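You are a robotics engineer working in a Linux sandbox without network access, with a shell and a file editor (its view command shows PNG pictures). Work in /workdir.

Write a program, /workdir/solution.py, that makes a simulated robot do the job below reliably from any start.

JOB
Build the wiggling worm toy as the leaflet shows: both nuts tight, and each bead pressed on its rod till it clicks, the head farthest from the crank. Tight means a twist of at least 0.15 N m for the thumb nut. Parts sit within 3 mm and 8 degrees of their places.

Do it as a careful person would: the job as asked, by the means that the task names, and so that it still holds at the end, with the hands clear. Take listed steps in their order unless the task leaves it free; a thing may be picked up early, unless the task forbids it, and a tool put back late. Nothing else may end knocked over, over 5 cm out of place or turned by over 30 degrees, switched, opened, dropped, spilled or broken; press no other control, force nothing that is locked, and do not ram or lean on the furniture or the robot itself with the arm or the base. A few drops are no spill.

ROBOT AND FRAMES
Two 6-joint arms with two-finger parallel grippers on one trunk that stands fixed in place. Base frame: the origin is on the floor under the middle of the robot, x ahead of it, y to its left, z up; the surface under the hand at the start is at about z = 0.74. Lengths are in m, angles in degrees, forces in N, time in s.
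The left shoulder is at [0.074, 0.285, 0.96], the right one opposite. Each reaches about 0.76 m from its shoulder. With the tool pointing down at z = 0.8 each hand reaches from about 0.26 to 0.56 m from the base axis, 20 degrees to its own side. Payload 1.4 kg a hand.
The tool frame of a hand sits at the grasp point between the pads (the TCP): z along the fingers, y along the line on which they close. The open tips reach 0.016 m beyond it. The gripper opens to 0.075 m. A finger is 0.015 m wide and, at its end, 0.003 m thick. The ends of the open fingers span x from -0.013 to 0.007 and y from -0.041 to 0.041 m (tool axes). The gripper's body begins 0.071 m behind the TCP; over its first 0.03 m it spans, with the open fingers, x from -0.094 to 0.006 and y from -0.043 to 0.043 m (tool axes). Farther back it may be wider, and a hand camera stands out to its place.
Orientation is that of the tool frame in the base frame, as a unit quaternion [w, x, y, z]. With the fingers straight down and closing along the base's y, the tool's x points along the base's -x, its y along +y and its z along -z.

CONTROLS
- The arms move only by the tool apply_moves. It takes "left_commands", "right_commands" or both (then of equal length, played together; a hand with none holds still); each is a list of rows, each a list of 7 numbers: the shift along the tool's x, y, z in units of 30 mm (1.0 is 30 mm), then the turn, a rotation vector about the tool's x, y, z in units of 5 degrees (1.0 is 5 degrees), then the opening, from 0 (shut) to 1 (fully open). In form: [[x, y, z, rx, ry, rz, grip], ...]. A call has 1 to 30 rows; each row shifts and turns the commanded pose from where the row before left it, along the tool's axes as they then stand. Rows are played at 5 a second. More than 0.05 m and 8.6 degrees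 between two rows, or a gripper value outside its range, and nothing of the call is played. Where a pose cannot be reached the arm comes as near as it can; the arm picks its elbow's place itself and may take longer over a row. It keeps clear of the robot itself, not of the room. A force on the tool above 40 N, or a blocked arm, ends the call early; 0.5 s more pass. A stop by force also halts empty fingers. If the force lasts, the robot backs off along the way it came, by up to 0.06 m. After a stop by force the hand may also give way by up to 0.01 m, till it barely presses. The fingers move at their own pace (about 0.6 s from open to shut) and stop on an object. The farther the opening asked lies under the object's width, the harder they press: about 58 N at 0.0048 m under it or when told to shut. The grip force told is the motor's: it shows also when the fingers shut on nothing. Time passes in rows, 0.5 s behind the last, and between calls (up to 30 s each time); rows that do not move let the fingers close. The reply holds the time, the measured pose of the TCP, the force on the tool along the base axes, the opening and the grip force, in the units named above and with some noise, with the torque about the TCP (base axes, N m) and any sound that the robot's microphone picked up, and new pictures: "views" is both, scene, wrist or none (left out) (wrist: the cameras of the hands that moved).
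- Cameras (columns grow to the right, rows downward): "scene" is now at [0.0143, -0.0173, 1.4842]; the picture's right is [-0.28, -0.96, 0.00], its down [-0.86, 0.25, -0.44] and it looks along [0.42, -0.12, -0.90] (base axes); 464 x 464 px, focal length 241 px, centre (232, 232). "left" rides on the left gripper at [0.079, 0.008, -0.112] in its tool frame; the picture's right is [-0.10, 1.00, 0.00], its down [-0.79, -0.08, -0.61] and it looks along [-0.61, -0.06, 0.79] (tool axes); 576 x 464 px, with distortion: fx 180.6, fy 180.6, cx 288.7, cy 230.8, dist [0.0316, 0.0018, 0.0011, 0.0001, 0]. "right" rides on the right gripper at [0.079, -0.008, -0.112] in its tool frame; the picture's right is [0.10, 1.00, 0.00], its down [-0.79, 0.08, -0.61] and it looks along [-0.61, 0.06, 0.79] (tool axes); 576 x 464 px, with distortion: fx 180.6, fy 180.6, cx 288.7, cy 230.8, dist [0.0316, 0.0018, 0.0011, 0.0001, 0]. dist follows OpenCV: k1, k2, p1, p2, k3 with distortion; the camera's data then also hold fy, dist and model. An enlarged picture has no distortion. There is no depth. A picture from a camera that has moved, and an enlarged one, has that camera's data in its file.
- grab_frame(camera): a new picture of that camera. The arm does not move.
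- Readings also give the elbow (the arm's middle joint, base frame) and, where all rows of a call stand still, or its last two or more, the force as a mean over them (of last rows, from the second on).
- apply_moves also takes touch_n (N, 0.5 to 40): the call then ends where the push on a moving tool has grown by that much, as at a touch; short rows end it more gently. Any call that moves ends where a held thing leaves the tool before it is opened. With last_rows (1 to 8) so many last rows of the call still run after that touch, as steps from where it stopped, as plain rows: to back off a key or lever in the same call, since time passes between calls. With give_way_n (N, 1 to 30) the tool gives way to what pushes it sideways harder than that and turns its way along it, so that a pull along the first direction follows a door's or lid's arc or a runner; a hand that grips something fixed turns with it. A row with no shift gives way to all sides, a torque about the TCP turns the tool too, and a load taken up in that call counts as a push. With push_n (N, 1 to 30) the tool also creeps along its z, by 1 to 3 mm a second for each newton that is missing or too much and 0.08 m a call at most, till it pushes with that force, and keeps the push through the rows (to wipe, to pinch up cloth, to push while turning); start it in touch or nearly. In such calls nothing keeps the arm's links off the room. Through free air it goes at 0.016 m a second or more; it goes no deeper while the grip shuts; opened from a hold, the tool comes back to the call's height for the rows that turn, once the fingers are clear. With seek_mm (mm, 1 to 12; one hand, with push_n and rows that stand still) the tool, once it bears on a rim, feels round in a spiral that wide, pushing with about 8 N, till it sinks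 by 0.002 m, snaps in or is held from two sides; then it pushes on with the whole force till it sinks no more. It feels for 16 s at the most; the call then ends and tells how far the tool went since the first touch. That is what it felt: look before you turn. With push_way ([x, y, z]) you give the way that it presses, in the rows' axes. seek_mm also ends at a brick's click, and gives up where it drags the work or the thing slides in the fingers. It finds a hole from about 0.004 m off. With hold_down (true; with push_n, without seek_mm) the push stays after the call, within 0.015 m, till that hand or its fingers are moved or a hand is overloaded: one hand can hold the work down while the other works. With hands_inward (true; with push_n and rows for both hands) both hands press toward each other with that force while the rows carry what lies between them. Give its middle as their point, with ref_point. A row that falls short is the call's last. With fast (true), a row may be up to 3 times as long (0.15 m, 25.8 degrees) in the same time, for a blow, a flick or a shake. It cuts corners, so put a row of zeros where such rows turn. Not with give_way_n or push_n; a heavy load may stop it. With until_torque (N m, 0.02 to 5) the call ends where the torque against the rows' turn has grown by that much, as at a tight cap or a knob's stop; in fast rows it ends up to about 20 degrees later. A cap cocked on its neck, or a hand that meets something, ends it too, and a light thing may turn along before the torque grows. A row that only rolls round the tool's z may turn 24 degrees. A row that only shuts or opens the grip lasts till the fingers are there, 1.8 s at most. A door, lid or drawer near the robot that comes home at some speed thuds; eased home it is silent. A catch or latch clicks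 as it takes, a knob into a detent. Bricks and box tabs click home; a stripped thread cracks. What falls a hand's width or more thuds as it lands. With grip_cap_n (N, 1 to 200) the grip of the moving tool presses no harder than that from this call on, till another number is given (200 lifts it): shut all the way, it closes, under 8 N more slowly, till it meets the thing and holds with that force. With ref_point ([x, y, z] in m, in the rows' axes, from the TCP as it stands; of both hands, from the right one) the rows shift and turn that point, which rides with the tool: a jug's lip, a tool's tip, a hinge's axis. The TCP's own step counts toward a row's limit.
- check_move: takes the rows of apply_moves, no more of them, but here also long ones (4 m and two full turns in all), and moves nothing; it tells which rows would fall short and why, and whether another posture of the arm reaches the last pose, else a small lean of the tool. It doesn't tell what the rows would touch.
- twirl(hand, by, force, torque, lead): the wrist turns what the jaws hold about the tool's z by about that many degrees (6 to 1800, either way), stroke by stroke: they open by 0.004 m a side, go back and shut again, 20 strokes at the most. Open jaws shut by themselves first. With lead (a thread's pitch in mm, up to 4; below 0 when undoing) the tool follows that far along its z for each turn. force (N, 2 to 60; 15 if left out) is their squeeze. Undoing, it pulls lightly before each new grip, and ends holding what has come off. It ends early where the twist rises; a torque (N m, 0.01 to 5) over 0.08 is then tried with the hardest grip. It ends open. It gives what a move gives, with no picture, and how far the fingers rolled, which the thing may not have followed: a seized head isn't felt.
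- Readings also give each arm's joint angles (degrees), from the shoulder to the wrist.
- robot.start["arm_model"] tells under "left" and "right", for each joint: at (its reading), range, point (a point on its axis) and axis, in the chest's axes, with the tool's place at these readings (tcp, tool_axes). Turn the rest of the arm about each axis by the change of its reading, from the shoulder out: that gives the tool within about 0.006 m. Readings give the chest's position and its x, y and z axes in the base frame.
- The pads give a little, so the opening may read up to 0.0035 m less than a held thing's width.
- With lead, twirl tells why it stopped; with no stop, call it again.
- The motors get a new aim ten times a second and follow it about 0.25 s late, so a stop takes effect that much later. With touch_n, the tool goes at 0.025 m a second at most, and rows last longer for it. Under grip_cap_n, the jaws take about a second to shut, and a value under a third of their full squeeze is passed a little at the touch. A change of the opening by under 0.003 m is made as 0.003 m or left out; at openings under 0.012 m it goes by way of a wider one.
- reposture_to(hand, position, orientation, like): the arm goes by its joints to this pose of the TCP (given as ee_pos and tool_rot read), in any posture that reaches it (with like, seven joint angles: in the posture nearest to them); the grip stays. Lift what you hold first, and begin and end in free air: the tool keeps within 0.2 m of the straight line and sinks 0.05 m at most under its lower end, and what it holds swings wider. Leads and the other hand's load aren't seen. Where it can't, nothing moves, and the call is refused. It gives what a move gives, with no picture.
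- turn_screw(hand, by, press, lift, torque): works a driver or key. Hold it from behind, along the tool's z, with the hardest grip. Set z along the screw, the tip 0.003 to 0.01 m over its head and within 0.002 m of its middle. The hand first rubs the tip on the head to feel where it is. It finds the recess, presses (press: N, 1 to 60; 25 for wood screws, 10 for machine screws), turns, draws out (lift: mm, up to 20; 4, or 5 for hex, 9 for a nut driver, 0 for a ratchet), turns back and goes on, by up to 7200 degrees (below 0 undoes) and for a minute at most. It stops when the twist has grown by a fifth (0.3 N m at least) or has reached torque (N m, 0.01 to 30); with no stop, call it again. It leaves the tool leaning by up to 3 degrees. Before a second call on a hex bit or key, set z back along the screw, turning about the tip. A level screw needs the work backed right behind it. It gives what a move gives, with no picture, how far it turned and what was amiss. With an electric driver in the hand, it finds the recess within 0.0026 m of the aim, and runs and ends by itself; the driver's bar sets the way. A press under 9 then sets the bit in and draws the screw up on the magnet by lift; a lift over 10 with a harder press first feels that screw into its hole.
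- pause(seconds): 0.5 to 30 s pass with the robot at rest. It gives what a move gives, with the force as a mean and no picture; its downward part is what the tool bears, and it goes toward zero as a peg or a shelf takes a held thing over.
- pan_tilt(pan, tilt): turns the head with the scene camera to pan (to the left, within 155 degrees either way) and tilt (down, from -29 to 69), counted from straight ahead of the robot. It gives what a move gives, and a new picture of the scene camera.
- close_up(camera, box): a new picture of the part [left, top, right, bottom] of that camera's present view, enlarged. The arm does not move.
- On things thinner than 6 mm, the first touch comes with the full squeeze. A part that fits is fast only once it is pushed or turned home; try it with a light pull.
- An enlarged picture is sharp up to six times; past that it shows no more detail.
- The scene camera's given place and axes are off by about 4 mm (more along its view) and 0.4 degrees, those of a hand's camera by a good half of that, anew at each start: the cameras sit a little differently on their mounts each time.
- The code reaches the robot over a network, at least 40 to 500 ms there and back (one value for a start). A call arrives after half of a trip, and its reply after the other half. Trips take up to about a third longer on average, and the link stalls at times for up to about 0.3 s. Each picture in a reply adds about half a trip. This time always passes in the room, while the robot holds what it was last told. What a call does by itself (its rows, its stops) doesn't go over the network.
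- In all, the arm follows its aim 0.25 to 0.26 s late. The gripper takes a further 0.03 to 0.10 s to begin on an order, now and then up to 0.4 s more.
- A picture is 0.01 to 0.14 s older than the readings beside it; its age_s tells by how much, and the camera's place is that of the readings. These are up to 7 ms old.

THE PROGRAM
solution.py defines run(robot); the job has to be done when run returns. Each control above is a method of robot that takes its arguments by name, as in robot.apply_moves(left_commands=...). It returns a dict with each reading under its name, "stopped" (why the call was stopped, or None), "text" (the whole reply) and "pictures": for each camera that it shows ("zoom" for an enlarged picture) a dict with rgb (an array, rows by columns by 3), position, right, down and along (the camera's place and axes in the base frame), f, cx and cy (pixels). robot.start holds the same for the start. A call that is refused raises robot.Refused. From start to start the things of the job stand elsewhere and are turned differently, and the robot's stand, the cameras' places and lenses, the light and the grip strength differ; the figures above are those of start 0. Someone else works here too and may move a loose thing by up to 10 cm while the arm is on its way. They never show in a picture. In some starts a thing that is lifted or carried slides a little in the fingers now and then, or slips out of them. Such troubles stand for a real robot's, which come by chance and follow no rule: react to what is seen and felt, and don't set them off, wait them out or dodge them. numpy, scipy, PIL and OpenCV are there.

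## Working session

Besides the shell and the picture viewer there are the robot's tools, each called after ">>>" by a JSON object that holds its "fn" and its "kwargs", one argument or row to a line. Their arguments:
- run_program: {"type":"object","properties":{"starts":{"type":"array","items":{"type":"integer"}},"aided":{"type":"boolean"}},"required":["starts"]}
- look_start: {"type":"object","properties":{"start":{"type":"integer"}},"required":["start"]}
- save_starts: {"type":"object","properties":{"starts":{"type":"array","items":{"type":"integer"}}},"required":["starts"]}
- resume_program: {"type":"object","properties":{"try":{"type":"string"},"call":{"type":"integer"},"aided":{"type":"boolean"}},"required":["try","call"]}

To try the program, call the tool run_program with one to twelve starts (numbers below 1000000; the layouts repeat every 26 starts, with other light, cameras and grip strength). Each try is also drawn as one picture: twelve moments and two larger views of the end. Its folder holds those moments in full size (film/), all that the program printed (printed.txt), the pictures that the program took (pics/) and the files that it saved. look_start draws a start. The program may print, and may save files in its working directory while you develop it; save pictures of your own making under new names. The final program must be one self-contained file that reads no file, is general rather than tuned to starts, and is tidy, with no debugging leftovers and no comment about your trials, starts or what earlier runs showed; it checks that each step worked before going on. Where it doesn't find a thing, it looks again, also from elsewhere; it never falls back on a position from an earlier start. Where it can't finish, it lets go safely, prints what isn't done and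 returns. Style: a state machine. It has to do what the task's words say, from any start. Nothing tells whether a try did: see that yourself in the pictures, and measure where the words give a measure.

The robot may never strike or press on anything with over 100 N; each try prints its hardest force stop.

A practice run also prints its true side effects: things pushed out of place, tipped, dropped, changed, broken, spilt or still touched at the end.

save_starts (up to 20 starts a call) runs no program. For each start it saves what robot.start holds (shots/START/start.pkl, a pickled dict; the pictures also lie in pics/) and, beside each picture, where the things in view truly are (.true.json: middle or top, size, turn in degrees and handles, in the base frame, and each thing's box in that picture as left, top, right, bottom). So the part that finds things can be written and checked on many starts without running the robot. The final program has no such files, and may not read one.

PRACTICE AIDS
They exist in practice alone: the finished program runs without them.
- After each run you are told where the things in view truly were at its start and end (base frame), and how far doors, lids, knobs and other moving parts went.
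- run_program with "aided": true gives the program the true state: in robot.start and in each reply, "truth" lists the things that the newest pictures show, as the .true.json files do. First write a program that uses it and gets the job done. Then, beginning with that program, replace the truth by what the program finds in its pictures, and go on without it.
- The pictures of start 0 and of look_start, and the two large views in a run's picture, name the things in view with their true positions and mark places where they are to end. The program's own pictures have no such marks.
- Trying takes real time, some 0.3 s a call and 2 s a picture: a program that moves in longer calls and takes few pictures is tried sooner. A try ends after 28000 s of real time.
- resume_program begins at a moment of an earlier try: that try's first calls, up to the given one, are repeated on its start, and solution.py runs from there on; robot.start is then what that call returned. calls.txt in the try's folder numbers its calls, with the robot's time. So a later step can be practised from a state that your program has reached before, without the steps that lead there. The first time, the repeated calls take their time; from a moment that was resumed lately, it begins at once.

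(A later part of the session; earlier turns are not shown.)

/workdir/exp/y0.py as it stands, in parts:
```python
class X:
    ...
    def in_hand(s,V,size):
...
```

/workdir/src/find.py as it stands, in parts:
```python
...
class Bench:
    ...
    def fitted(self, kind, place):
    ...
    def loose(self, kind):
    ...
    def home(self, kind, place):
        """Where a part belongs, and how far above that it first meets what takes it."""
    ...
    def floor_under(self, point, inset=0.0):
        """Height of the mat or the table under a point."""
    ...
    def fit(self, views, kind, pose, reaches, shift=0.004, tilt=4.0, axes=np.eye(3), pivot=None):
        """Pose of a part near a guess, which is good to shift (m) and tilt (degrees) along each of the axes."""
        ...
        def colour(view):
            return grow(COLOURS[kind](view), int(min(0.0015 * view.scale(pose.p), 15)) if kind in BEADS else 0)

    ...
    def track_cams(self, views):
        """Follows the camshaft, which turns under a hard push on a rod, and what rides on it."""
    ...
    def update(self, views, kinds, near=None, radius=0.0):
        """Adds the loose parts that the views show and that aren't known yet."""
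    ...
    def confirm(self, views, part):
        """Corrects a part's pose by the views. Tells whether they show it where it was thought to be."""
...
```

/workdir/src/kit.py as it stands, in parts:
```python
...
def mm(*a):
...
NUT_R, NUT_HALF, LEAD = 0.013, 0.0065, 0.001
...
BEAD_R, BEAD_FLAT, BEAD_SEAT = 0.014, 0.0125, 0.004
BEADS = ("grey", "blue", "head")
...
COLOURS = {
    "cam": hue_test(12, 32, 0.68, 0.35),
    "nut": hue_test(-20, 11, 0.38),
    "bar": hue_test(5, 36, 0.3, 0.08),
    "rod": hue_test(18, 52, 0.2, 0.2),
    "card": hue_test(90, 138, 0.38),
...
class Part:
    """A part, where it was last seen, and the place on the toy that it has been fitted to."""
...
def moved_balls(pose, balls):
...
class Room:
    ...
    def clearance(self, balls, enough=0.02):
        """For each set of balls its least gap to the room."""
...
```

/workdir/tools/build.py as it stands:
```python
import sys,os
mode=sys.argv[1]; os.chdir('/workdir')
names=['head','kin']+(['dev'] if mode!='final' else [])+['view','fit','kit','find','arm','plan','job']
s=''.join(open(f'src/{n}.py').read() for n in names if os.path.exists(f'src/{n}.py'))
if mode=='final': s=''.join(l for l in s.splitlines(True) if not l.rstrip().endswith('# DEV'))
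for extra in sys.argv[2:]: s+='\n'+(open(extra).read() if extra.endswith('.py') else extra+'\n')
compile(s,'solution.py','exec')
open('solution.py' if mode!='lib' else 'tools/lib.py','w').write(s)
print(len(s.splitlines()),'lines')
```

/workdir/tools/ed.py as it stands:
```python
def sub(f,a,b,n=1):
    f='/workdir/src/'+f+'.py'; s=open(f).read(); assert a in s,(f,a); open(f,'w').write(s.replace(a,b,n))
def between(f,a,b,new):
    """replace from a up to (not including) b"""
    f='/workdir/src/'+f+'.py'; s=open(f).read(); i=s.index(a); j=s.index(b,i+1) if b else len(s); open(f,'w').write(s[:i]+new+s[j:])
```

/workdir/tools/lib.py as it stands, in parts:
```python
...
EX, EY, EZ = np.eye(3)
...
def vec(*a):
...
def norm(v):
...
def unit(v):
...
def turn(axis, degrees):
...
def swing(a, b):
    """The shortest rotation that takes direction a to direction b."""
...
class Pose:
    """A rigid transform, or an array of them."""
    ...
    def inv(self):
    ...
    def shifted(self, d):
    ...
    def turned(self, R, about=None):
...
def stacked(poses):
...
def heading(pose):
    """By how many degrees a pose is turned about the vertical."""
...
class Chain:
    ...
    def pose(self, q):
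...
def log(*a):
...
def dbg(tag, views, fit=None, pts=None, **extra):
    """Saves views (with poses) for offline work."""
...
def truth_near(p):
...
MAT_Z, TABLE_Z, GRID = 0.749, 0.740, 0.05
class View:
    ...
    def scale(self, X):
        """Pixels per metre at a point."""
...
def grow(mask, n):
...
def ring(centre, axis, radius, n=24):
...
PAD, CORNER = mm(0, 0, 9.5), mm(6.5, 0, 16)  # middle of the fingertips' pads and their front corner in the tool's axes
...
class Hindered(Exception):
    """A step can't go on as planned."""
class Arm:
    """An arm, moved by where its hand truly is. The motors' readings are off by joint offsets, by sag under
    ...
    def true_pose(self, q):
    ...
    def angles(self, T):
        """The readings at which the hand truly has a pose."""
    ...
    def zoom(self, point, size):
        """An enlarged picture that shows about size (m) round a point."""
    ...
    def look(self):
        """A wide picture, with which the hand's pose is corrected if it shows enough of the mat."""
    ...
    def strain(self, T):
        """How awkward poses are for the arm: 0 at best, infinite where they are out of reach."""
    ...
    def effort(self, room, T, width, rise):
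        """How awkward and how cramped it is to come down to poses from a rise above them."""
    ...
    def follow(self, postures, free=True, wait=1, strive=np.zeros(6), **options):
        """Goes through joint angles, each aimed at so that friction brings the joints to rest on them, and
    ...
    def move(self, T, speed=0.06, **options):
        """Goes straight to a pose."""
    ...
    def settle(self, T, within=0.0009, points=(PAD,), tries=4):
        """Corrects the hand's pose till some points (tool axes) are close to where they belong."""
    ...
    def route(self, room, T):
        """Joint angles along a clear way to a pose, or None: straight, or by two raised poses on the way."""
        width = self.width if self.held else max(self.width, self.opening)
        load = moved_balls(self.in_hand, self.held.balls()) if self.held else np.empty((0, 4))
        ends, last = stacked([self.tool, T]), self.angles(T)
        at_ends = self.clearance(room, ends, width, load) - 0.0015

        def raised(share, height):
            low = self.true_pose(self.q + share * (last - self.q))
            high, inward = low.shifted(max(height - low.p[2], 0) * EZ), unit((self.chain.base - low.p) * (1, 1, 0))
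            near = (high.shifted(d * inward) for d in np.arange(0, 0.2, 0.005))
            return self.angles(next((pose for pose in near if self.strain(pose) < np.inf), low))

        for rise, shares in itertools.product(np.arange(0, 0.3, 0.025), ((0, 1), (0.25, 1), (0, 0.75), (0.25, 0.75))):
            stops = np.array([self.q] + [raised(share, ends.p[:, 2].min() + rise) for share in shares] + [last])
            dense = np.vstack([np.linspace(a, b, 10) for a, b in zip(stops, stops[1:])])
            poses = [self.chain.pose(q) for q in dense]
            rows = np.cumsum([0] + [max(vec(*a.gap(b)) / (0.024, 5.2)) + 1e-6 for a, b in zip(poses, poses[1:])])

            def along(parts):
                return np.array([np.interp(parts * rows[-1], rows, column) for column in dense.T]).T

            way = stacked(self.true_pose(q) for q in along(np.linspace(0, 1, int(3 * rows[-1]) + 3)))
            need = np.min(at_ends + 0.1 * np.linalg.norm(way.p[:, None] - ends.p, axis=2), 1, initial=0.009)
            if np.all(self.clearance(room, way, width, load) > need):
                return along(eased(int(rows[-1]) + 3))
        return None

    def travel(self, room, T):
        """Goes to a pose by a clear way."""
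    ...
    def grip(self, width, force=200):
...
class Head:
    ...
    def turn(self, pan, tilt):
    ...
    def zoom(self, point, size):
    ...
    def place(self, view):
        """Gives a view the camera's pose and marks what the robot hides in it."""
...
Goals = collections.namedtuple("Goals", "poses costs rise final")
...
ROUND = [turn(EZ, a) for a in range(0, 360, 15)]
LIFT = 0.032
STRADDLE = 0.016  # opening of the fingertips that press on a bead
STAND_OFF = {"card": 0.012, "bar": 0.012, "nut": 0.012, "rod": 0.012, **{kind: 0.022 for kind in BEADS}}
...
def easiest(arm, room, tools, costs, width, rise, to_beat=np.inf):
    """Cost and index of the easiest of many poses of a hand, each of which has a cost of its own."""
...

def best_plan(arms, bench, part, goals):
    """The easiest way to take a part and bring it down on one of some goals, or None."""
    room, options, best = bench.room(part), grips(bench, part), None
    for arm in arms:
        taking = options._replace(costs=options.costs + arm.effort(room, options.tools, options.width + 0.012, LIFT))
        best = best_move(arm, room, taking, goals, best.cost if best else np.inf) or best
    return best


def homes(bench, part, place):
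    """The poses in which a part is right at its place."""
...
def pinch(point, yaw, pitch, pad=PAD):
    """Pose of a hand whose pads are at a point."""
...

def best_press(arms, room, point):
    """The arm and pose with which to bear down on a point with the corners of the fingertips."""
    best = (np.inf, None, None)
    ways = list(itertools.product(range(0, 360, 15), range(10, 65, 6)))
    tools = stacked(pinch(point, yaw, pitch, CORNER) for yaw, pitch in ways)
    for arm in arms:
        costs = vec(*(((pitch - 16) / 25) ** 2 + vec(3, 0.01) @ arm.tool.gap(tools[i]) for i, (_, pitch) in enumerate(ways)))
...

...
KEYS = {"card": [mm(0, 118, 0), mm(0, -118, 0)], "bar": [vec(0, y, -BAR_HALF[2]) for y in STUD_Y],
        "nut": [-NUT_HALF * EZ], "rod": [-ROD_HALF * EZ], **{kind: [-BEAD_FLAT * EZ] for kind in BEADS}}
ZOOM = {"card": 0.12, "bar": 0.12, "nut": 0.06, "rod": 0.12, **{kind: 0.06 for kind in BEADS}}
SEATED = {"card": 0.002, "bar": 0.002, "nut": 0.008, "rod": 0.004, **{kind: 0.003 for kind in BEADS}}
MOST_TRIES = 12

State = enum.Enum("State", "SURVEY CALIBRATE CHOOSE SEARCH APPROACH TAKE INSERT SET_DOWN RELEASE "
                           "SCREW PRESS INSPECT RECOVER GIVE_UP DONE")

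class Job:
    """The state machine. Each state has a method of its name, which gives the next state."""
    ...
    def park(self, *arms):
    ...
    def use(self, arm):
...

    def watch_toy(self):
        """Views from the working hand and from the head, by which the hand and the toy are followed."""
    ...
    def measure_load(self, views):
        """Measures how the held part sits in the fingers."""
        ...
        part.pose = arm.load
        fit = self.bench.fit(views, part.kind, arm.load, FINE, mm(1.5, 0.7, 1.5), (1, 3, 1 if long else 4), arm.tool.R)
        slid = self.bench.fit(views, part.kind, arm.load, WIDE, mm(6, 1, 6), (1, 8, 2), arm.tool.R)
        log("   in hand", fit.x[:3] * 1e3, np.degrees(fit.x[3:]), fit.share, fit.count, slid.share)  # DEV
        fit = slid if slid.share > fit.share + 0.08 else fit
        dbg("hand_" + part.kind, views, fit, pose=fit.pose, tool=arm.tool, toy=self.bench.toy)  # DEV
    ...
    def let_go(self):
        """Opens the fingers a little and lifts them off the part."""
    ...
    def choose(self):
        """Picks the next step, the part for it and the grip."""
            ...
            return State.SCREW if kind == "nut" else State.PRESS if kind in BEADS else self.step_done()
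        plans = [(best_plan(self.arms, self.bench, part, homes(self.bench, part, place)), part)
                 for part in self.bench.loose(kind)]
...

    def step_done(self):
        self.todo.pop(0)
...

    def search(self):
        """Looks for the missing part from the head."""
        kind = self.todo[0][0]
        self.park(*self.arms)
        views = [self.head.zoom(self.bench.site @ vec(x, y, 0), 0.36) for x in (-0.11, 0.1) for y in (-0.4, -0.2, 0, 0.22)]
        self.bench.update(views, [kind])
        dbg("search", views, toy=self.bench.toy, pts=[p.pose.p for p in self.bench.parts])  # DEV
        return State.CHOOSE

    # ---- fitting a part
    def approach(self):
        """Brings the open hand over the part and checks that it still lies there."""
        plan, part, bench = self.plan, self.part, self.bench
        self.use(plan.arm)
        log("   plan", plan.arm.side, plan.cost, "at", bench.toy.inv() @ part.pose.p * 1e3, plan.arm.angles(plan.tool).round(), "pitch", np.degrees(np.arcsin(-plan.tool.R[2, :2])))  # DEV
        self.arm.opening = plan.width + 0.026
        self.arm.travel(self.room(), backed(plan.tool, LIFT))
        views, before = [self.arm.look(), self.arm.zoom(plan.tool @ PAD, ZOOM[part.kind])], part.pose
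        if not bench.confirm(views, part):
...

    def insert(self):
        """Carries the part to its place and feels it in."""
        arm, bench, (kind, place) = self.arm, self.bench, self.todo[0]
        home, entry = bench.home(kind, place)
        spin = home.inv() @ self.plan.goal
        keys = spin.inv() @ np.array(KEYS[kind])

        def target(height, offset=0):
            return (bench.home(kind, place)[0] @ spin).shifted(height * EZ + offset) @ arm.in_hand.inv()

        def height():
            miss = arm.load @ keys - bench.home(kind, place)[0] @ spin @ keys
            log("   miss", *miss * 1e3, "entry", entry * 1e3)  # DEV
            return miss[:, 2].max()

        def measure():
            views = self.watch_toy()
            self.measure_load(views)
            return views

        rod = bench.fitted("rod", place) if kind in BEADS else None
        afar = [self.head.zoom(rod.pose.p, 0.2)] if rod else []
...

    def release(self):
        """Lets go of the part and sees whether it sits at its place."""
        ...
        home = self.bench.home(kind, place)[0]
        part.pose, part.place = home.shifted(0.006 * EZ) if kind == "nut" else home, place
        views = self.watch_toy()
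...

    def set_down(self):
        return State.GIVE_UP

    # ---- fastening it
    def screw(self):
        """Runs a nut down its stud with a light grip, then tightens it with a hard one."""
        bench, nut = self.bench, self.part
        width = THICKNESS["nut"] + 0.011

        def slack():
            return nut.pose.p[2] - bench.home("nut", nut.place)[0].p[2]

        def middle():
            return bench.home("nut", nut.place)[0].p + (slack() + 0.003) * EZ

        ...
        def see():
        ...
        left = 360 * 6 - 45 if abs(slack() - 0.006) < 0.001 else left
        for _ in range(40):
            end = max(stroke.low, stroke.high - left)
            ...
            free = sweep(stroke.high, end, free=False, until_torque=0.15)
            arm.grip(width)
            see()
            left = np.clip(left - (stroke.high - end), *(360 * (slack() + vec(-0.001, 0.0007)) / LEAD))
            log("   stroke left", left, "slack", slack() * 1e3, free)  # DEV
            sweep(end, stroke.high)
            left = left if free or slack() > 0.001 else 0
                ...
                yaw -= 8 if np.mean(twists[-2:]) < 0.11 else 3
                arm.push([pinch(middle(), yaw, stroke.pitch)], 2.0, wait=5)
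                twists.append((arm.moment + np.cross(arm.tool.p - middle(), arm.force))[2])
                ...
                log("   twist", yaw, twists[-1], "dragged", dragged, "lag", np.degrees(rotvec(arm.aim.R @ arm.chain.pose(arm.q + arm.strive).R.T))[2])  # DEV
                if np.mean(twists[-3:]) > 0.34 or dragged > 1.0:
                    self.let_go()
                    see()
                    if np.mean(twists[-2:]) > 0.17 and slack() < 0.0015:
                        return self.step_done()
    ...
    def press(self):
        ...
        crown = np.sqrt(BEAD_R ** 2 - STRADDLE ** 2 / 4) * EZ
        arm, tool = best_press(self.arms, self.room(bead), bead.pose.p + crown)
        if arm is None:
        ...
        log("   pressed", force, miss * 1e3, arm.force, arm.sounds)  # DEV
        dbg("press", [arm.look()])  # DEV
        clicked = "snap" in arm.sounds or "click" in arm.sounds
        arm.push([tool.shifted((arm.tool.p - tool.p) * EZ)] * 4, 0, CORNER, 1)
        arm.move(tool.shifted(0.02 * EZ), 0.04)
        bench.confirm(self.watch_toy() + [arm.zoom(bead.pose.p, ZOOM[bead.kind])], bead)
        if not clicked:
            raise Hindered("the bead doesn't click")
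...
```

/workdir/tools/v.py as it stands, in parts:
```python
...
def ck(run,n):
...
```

View /workdir/v/a.png

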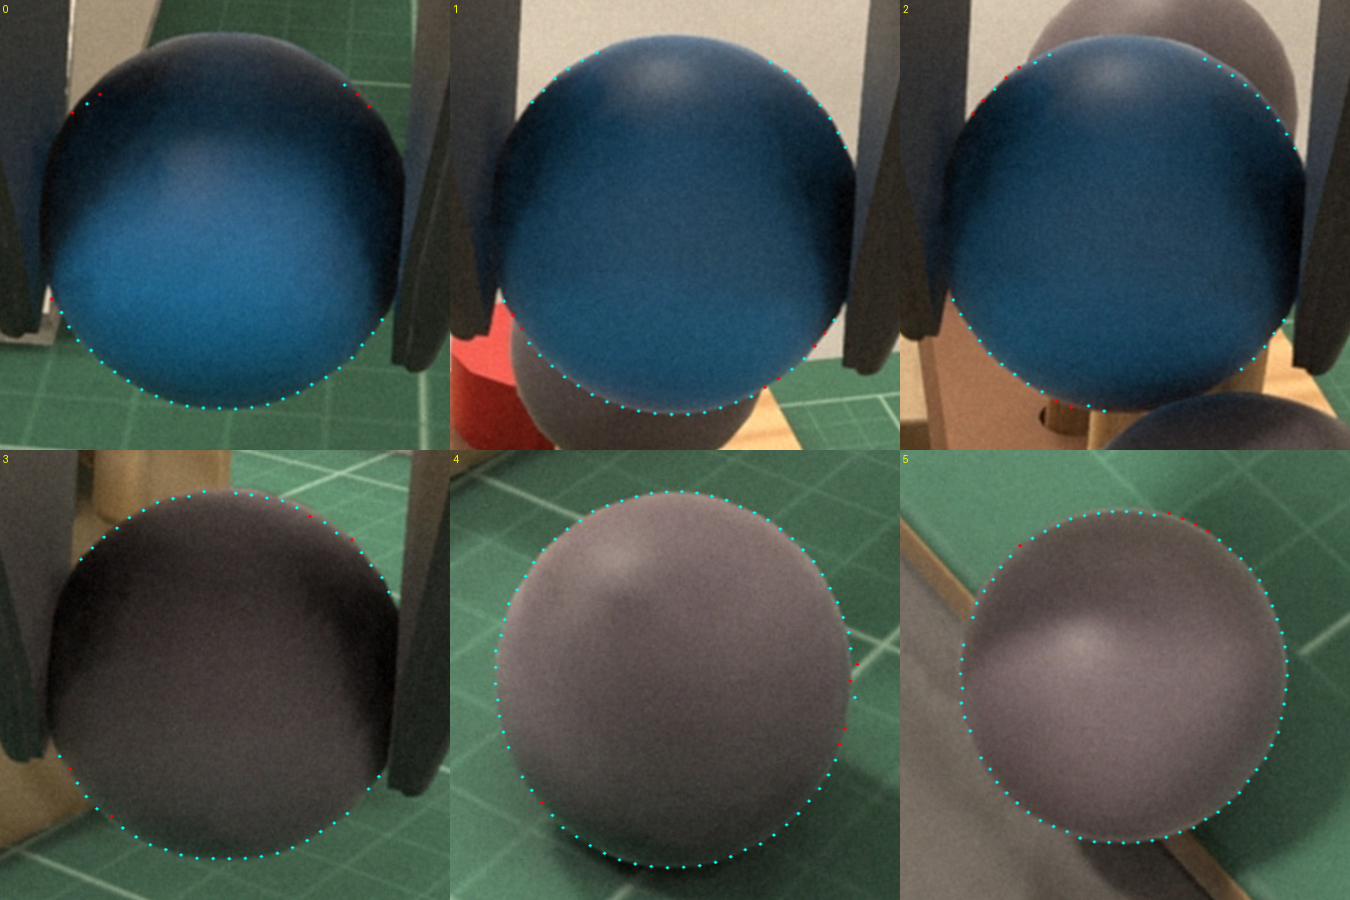

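```bash
cd /workdir/tools && python3 - <<'E'
from ed import *
sub('find','''            return grow(COLOURS[kind](view), int(min(0.0015 * view.scale(pose.p), 15)) if kind in BEADS else 0)''',
'''            return COLOURS[kind](view) | (kind in BEADS and COLOURS["grey"](view) | (view.val < 0.14))''')
between('plan','def best_press',None,'''def best_pose(arms, room, tools, costs, width, rise):
    """The arm and the pose, out of many with their costs, that is easiest to get to; or two Nones."""
    best = (np.inf, None, None)
    for arm in arms:
        swings = np.linalg.norm(tools.R - arm.tool.R, axis=(1, 2))
        way = 3 * np.linalg.norm(tools.p - arm.tool.p, axis=1) + 0.4 * swings
        cost, n = easiest(arm, room, tools, costs + way, width, rise, best[0])
        best = best if n is None else (cost, arm, tools[n])
    return best[1:]


def all_round(point, best_pitch, pad=PAD):
    """Poses of a hand from all sides of a point, and costs for their being steeper or flatter than is best."""
    yaws, pitches = np.reshape(np.meshgrid(range(0, 360, 15), range(-14, 65, 6)), (2, -1))
    return stacked(pinch(point, *way, pad) for way in zip(yaws, pitches)), ((pitches - best_pitch) / 25) ** 2


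def rests(arms, bench, part, place):
    """Poses on free spots of the mat from which a round part is handy for its place. A bead that can't be
    stood up in one go may be left on its side."""
    room, poses, costs = bench.room(part), [], []
    spots = bench.site @ stacked(Pose(None, mm(x, y, 0)) for x in range(-155, 86, 40) for y in range(-290, 161, 50))
    berth = np.vstack([np.c_[ring(0.012 * EZ, EZ, r, 12)[:, :3], [0.01] * 12] for r in (0.012, 0.032)])
    for spot in spots[room.clearance(moved_balls(spots, berth)) > 0.001]:
        there = Part(part.kind, spot.shifted((NUT_HALF if part.kind == "nut" else BEAD_FLAT) * EZ))
        onward = best_plan(arms, bench, there, homes(bench, there, place), part)
        tools = all_round(there.pose.p, 0)[0][::7]
        handy = max(np.isfinite(arm.effort(room, tools, 0.04, LIFT)).mean() for arm in arms)
        poses.append(there.pose)
        costs.append((onward.cost if onward else 10) + 4 * (1 - handy))
    tilts = (0, 15, 35, 50, 65, 80) if part.kind in BEADS and part.pose.R[2, 2] < 0.9 else (0,)
    ways = list(itertools.product(np.argsort(costs)[:12], ROUND, tilts))
    level = Pose(turn(EZ, -np.degrees(np.arctan2(-part.pose.R[2, 1], -part.pose.R[2, 0]))))
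    return Goals(stacked(poses[i] @ Pose(R @ turn(EY, tilt), (0, 0, 0.001 * bool(tilt))) @ level for i, R, tilt in ways),
                 vec(*(costs[i] + tilt / 8 + 4 * (tilt > 20) for i, _, tilt in ways)), LIFT, False)
''')
sub('plan','def best_plan(arms, bench, part, goals):','def best_plan(arms, bench, part, goals, *gone):')
sub('plan','room, options, best = bench.room(part), grips','room, options, best = bench.room(part, *gone), grips')
# ---- job
between('job','        plans = [(best_plan','    def step_done','''        arms, bench = self.arms, self.bench
        plans = [(best_plan(arms, bench, part, homes(bench, part, place)), part) for part in bench.loose(kind)]
        if kind in BEADS + ("nut",) and not any(plan for plan, _ in plans):
            plans = [(best_plan(arms, bench, part, rests(arms, bench, part, place)), part) for part in bench.loose(kind)]
        self.plan, self.part = min(((plan, part) for plan, part in plans if plan), key=lambda p: p[0].cost,
                                   default=(None, None))
        return State.APPROACH if self.plan else State.SEARCH

''')
between('job','    def search(self)','    # ---- fitting a part','''    def search(self):
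        """Looks for the missing part from the head, then with the hands, first where it was last seen."""
        bench, kind = self.bench, self.todo[0][0]
        known = len(bench.loose(kind))
        self.park(*self.arms)
        views = [self.head.zoom(bench.site @ vec(x, y, 0), 0.34) for x in (-0.11, 0.12) for y in (-0.42, -0.2, 0.02, 0.24)]
        bench.update(views, [kind])
        dbg("search", views, toy=bench.toy, pts=[p.pose.p for p in bench.parts])  # DEV
        spots, near = list(bench.site @ NOOKS), self.part.pose.p if self.part else bench.site @ NOOKS[0]
        while spots and len(bench.loose(kind)) == known:
            near = spots.pop(int(np.argmin([norm(spot - near) for spot in spots])))
            if self.view_from(*all_round(near + 0.16 * EZ, 10)):
                view = self.arm.look()
                bench.update([view], {kind, "nut", *BEADS})
                dbg("sweep", view, toy=bench.toy, pts=[p.pose.p for p in bench.parts])  # DEV
        return State.CHOOSE

''')
sub('job','    def watch_toy(self):','''    def view_from(self, tools, costs):
        """Brings an open hand to the best of some poses. Tells whether there is one within reach."""
        arm, tool = best_pose(self.arms, self.room(), tools, costs, 0.06, 0.005)
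        if arm:
            self.use(arm)
            arm.opening = 0.056
            arm.travel(self.room(), tool)
        return bool(arm)

    def watch_toy(self):''')
sub('job','MOST_TRIES = 12','''NOOKS = np.array([mm(x, y, 0) for x in (-140, 75) for y in (-440, -260, -80, 100, 290)] + [mm(200, -330, 0)])
MOST_TRIES = 12''')
sub('job','SEATED = {"card": 0.002, "bar": 0.002, "nut": 0.008, "rod": 0.004, **{kind: 0.003 for kind in BEADS}}\n','PROUD = {"card": 0.0, "bar": 0.0, "nut": 0.006, "rod": 0.0, **{kind: 0.001 for kind in BEADS}}  # before it is fastened\n')
sub('job','fit = slid if slid.share > fit.share + 0.08 else fit','fit = slid if slid.share > max(fit.share + 0.1, 0.5) else fit')
sub('job','mm(1.5, 0.7, 1.5), (1, 3, 1 if long else 4)','mm(1, 0.7, 1), (1, 3, 1 if long else 4)')
sub('job','np.degrees(fit.x[3:]), fit.share','np.degrees(fit.x[3:6]) if len(fit.x) > 4 else "", fit.x[-1], fit.share')
between('job','    def insert(self)','    def release(self)','''    def insert(self):
        """Carries the part to its place and feels it in."""
        arm, bench, (kind, place) = self.arm, self.bench, self.todo[0]
        rod = bench.fitted("rod", place) if kind in BEADS else None
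        fitting = Fitting(arm, bench, place, self.plan.goal)
        afar = [self.head.zoom(rod.pose.p, 0.2)] if rod else []
        arm.travel(self.room(), fitting.above(STAND_OFF[kind]))
        for offset in 0.001 * np.array([0 * EX, 0 * EX, -EX, 0 * EX, EX, EY, -EY]):
            views = self.watch_toy()
            self.measure_load(views)
            if rod:
                bench.confirm((afar or views[1:]) + [views[0], arm.zoom(rod.pose @ (0.03 * EZ), 0.09)], rod)
            afar = []
            if fitting.feel_in(offset):
                self.measure_load(self.watch_toy())
                if fitting.is_in(0.003):
                    return State.RELEASE
            arm.move(fitting.above(STAND_OFF[kind]), 0.04)
        raise Hindered("the part doesn't go in")

''')
sub('job','class Job:','''class Fitting:
    """The way of a held part down into its place."""

    def __init__(self, arm, bench, place, goal):
        self.arm, self.bench, self.kind, self.place = arm, bench, arm.held.kind, place
        home, self.entry = bench.home(self.kind, place)
        self.spin = Pose(home.R.T @ goal.R)
        self.keys = self.spin.inv() @ np.array(KEYS[self.kind])

    def goal(self):
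        return self.bench.home(self.kind, self.place)[0] @ self.spin

    def above(self, height, shift=0 * EZ, yaw=0.0):
        """Pose of the hand that holds the part so high above its first touch."""
        return self.goal().turned(turn(EZ, yaw)).shifted((self.entry + height) * EZ + shift) @ self.arm.in_hand.inv()

    def misses(self):
        return self.arm.load @ self.keys - self.goal() @ self.keys

    def is_in(self, within):
        log("   miss", *self.misses() * 1e3, "entry", self.entry * 1e3)  # DEV
        return self.misses()[:, 2].max() < PROUD[self.kind] + within

    def feel_in(self, offset):
        """Sets the part down lightly, rubs it toward its hole till it sinks, and follows it down."""
        arm, points = self.arm, self.arm.in_hand @ self.keys
        lead, yaw = offset + 0.0005 * unit((arm.chain.base - arm.tool.p) * (1, 1, 0)), 0.0
        arm.settle(self.above(0.003, lead), 0.002, points, 1)
        arm.look()
        arm.settle(self.above(0.003, lead), 0.0009, points, 3)
        log("   hover", *self.misses() * 1e3)  # DEV
        arm.move(self.above(-0.004, lead), 0.015, free=False)
        rubs = 2 if self.kind in BEADS else 6
        while not self.is_in(0.0012) and rubs > 0:
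            misses = self.misses()
            depth = max(self.entry - misses[:, 2].max() - 0.001, 0)
            height = max(-0.004 - 4 * depth, PROUD[self.kind] - self.entry - 0.003)
            if depth > 0.001:
                lead, yaw, rubs = 0 * EZ, 0.0, rubs - 0.5
                arm.move(self.above(height), 0.025, free=False)
                continue
            lead = np.clip(lead - 0.8 * (misses.mean(0) - offset), -0.004, 0.004) * (1, 1, 0)
            if len(misses) > 1:
                yaw = np.clip(yaw - 0.8 * heading(self.goal().inv() @ arm.load), -1.5, 1.5)
            ways = [lead + 0.002 * R[:, 0] for R in ROUND[::4]] + [lead]
            arm.follow([arm.angles(self.above(height, way, yaw)) for way in ways], free=False)
            rubs -= 1
            if rubs % 2:
                arm.look()
        return self.is_in(0.005)


class Job:''')
sub('job','home.shifted(0.006 * EZ) if kind == "nut" else home, place','home.shifted(PROUD[kind] * EZ), place')
between('job','    def set_down','    # ---- fastening','''    def set_down(self):
        """Lays the part on a free spot, or back where it was taken."""
        arm, plan = self.arm, self.plan
        there = plan.tool @ plan.in_hand if plan.goals.final else plan.goal
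        arm.travel(self.room(), (there @ arm.in_hand.inv()).shifted(LIFT * EZ))
        self.measure_load([arm.look()])
        tool = there @ arm.in_hand.inv()
        arm.settle(tool.shifted(0.004 * EZ), 0.002, tries=2)
        arm.move(tool.shifted(-0.0015 * EZ), 0.015, free=False)
        self.let_go()
        self.part.pose = there
        return State.CHOOSE

''')
sub('job','arm, tool = best_press(self.arms, self.room(bead), bead.pose.p + crown)','''tools, costs = all_round(bead.pose.p + crown, 16, CORNER)
        costs = np.where(tools.R[:, 2, 0] < -0.1, costs + 1 + tools.R[:, :, 0] @ bench.toy.R[:, 0], np.inf)
        arm, tool = best_pose(self.arms, self.room(bead), tools, costs, STRADDLE, LIFT)''')
sub('job','''        bench.confirm(self.watch_toy() + [arm.zoom(bead.pose.p, ZOOM[bead.kind])], bead)
        if not clicked''','''        views = self.watch_toy()
        bench.track_cams(views)
        bench.confirm(views, bead)
        if not clicked''')
sub('job','''        dbg("press", [arm.look()])  # DEV\n''','')
sub('job','''            arm.grip(width)
            see()
            left = np.clip(''','''            arm.grip(width)
            nut.pose = nut.pose.shifted((end - stroke.high) / 360 * LEAD * EZ)
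            if k % 3 == 0 or left < 400 or not free:
                see()
            left = np.clip(''')
sub('job','for _ in range(40):','for k in range(40):')
sub('job','stroke.pitch)], 2.0, wait=5)','stroke.pitch)], 4.0, wait=5)')
sub('job','if np.mean(twists[-3:]) > 0.34 or dragged > 1.0:','if np.mean(twists[-2:]) > 0.3 or dragged > 1.0:')
sub('job','np.mean(twists[-2:]) > 0.17 and','np.mean(sorted(twists)[-2:]) > 0.22 and')
E
cd ..; python3 tools/build.py lib; cat > tools/t.py <<'E'
from v import *
j=ck('024_start15',743); j.choose(); V,e=views('024_start15','0755_hand'); a=j.plan.arm; j.arm=a
a.q=a.angles(e['tool']); a.held=j.part; a.in_hand=e['tool'].inv()@e['pose']; a.width=.026
T=Fitting(a,j.bench,1,j.plan.goal).above(.022); print(a.q,a.angles(T))
orig=Arm.clearance
def c(s,room,W,w,load):
    r=orig(s,room,W,w,load); i=np.argmin(r); print(len(r),i,round(r[i]*1e3,1),j.bench.toy.inv()@W.p[i]*1e3,W.p[:,2].max()); return r
Arm.clearance=c
a.route(j.room(),T)
E
python3 tools/t.py | sed 's/  */ /g' | awk 'NR<3 || NR%4==3'
```

```text
2007 lines
[ 23.11 4.76 149.84 -9.29 86.87 -2.04] [49.27 36.23 68.7 40.25 87.43 -1.04]
2 0 14.2 [ -52.07 -218.44 55.44] 0.9421000828893032
44 7 -22.4 [ -23.48 -176.47 74.97] 0.9421000459994724
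46 14 -18.7 [ -13.05 -152.48 112.25] 0.9421000459994724
48 23 -10.3 [ -0.98 -111.67 152.27] 0.9421000459994724
50 25 -0.6 [ -4.58 -116.89 171.51] 0.9423887379040038
53 4 9.0 [ -46.94 -215.72 86.1 ] 0.9490256104632472
56 4 7.1 [ -45.17 -214.79 85.66] 0.9604699020405087
61 4 5.3 [ -43.49 -213.9 85.11] 0.9802458160410404
68 4 3.7 [ -41.96 -213.09 84.29] 1.0064397293130383
74 4 2.2 [ -40.39 -212.25 83.9 ] 1.0330070695277551
81 5 0.5 [ -36.38 -210.13 90.46] 1.0608496118330908
87 5 -1.1 [ -34.76 -209.27 89.39] 1.086084425727731
92 5 -2.5 [ -33.28 -208.49 88.2 ] 1.1065734768598734
```

```bash
cd /workdir/tools && python3 - <<'E'
from ed import *
between('arm','        def raised(share, height):','            poses = [self.chain.pose(q) for q in dense]','''        def raised(share, part, height):
            low = self.true_pose(self.q + share * (last - self.q))
            high, inward = low.shifted(part * max(height - low.p[2], 0) * EZ), unit((self.chain.base - low.p) * (1, 1, 0))
            near = stacked(high.shifted(d * inward) for d in np.arange(0, 0.2, 0.005))
            reached = np.isfinite(self.strain(near))
            return self.angles(near[np.argmax(reached)] if reached.any() else low)

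        slants = ((0, 0), (0.25, 0), (0, 0.25), (0.25, 0.25))
        for margin, rise, (up, down) in itertools.product((0.009, 0.003), np.arange(0, 0.3, 0.025), slants):
            height, parts = ends.p[:, 2].min() + rise, (0.33, 0.67, 1)
            stops = np.array([self.q] + [raised(up * t, t, height) for t in parts]
                             + [raised(1 - down * t, t, height) for t in parts[::-1]] + [last])
            dense = np.vstack([np.linspace(a, b, 2 + int(norm(b - a) / 10)) for a, b in zip(stops, stops[1:])])
''')
sub('arm','initial=0.009)','initial=margin)')
between('plan','    level = Pose(turn(EZ, -np.degrees',None,'''    axis, upright = np.cross(EZ, part.pose.R[:, 2]), swing(part.pose.R[:, 2], EZ) @ part.pose.R
    return Goals(stacked(Pose(R @ turn(axis, tilt) @ upright, points[i] + 0.001 * bool(tilt) * EZ) for i, R, tilt in ways),
                 vec(*(costs[i] + tilt / 8 + 4 * (tilt > 20) for i, _, tilt in ways)), LIFT, False)
''')
sub('plan','room, poses, costs = bench.room(part), [], []','room, points, costs = bench.room(part), [], []')
sub('plan','poses.append(there.pose)','points.append(there.pose.p)')
E
cd ..; cat > exp/z1.py <<'E'
def choose(s):
    b=s.bench
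    def sweep(spot):
        if s.view_from(*all_round(spot+.16*EZ,10)):
            v=s.arm.look(); n=len(b.parts); b.update([v],['nut',*BEADS]); log('sweep',b.site.inv()@spot*1e3,s.arm.side,[(p.kind,(b.site.inv()@p.pose.p*1e3).round()) for p in b.parts[n:]])
            dbg('sweep',v,toy=b.toy,pts=[p.pose.p for p in b.parts])
    for i in (1,0,5,10,6,7):
        try: sweep(b.site@NOOKS[i])
        except Hindered as e: log('TROUBLE',e)
    log('parts',dict(collections.Counter(p.kind for p in b.parts)))
    for k,p in enumerate([p for p in b.parts if p.kind in BEADS and (p.kind=='head' or b.floor_under(p.pose.p,.004)<MAT_Z)][:4]):
        T,c=all_round(p.pose.p+.04*EZ,28)
        for yaw in (0,90,180,270):
            cost=np.where(T.R[:,:,1]@turn(EZ,yaw)[:,1]>.8,c+10*(1-T.R[:,:,1]@turn(EZ,yaw)[:,1]),np.inf)
            try:
                if not s.view_from(T,cost): continue
            except Hindered as e: log('TROUBLE',e); continue
            V=[s.arm.look(),s.arm.zoom(p.pose.p,.06)]; ok=b.confirm(V,p)
            dbg(f'bead{k}_{p.kind}',V[1],pose=p.pose,toy=b.toy)
        s.robot.grab_frame(camera=s.arm.side); log('BEAD',k,p.kind,(b.site.inv()@p.pose.p*1e3).round(),truth_near(p.pose.p))
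    return State.DONE
Job.choose=choose; Job.robot=property(lambda s:s.arm.robot)
E
python3 tools/build.py lib; python3 tools/t.py | tail -2; python3 tools/build.py dev exp/z1.py; rm -rf runs/*/pics
```

```text
2011 lines
46 12 -9.9 [ -16.35 -163.43  119.03] 0.9421000459994724
53 2 13.5 [ -51.41 -218.08   70.99] 0.9490246264965366
2034 lines
```

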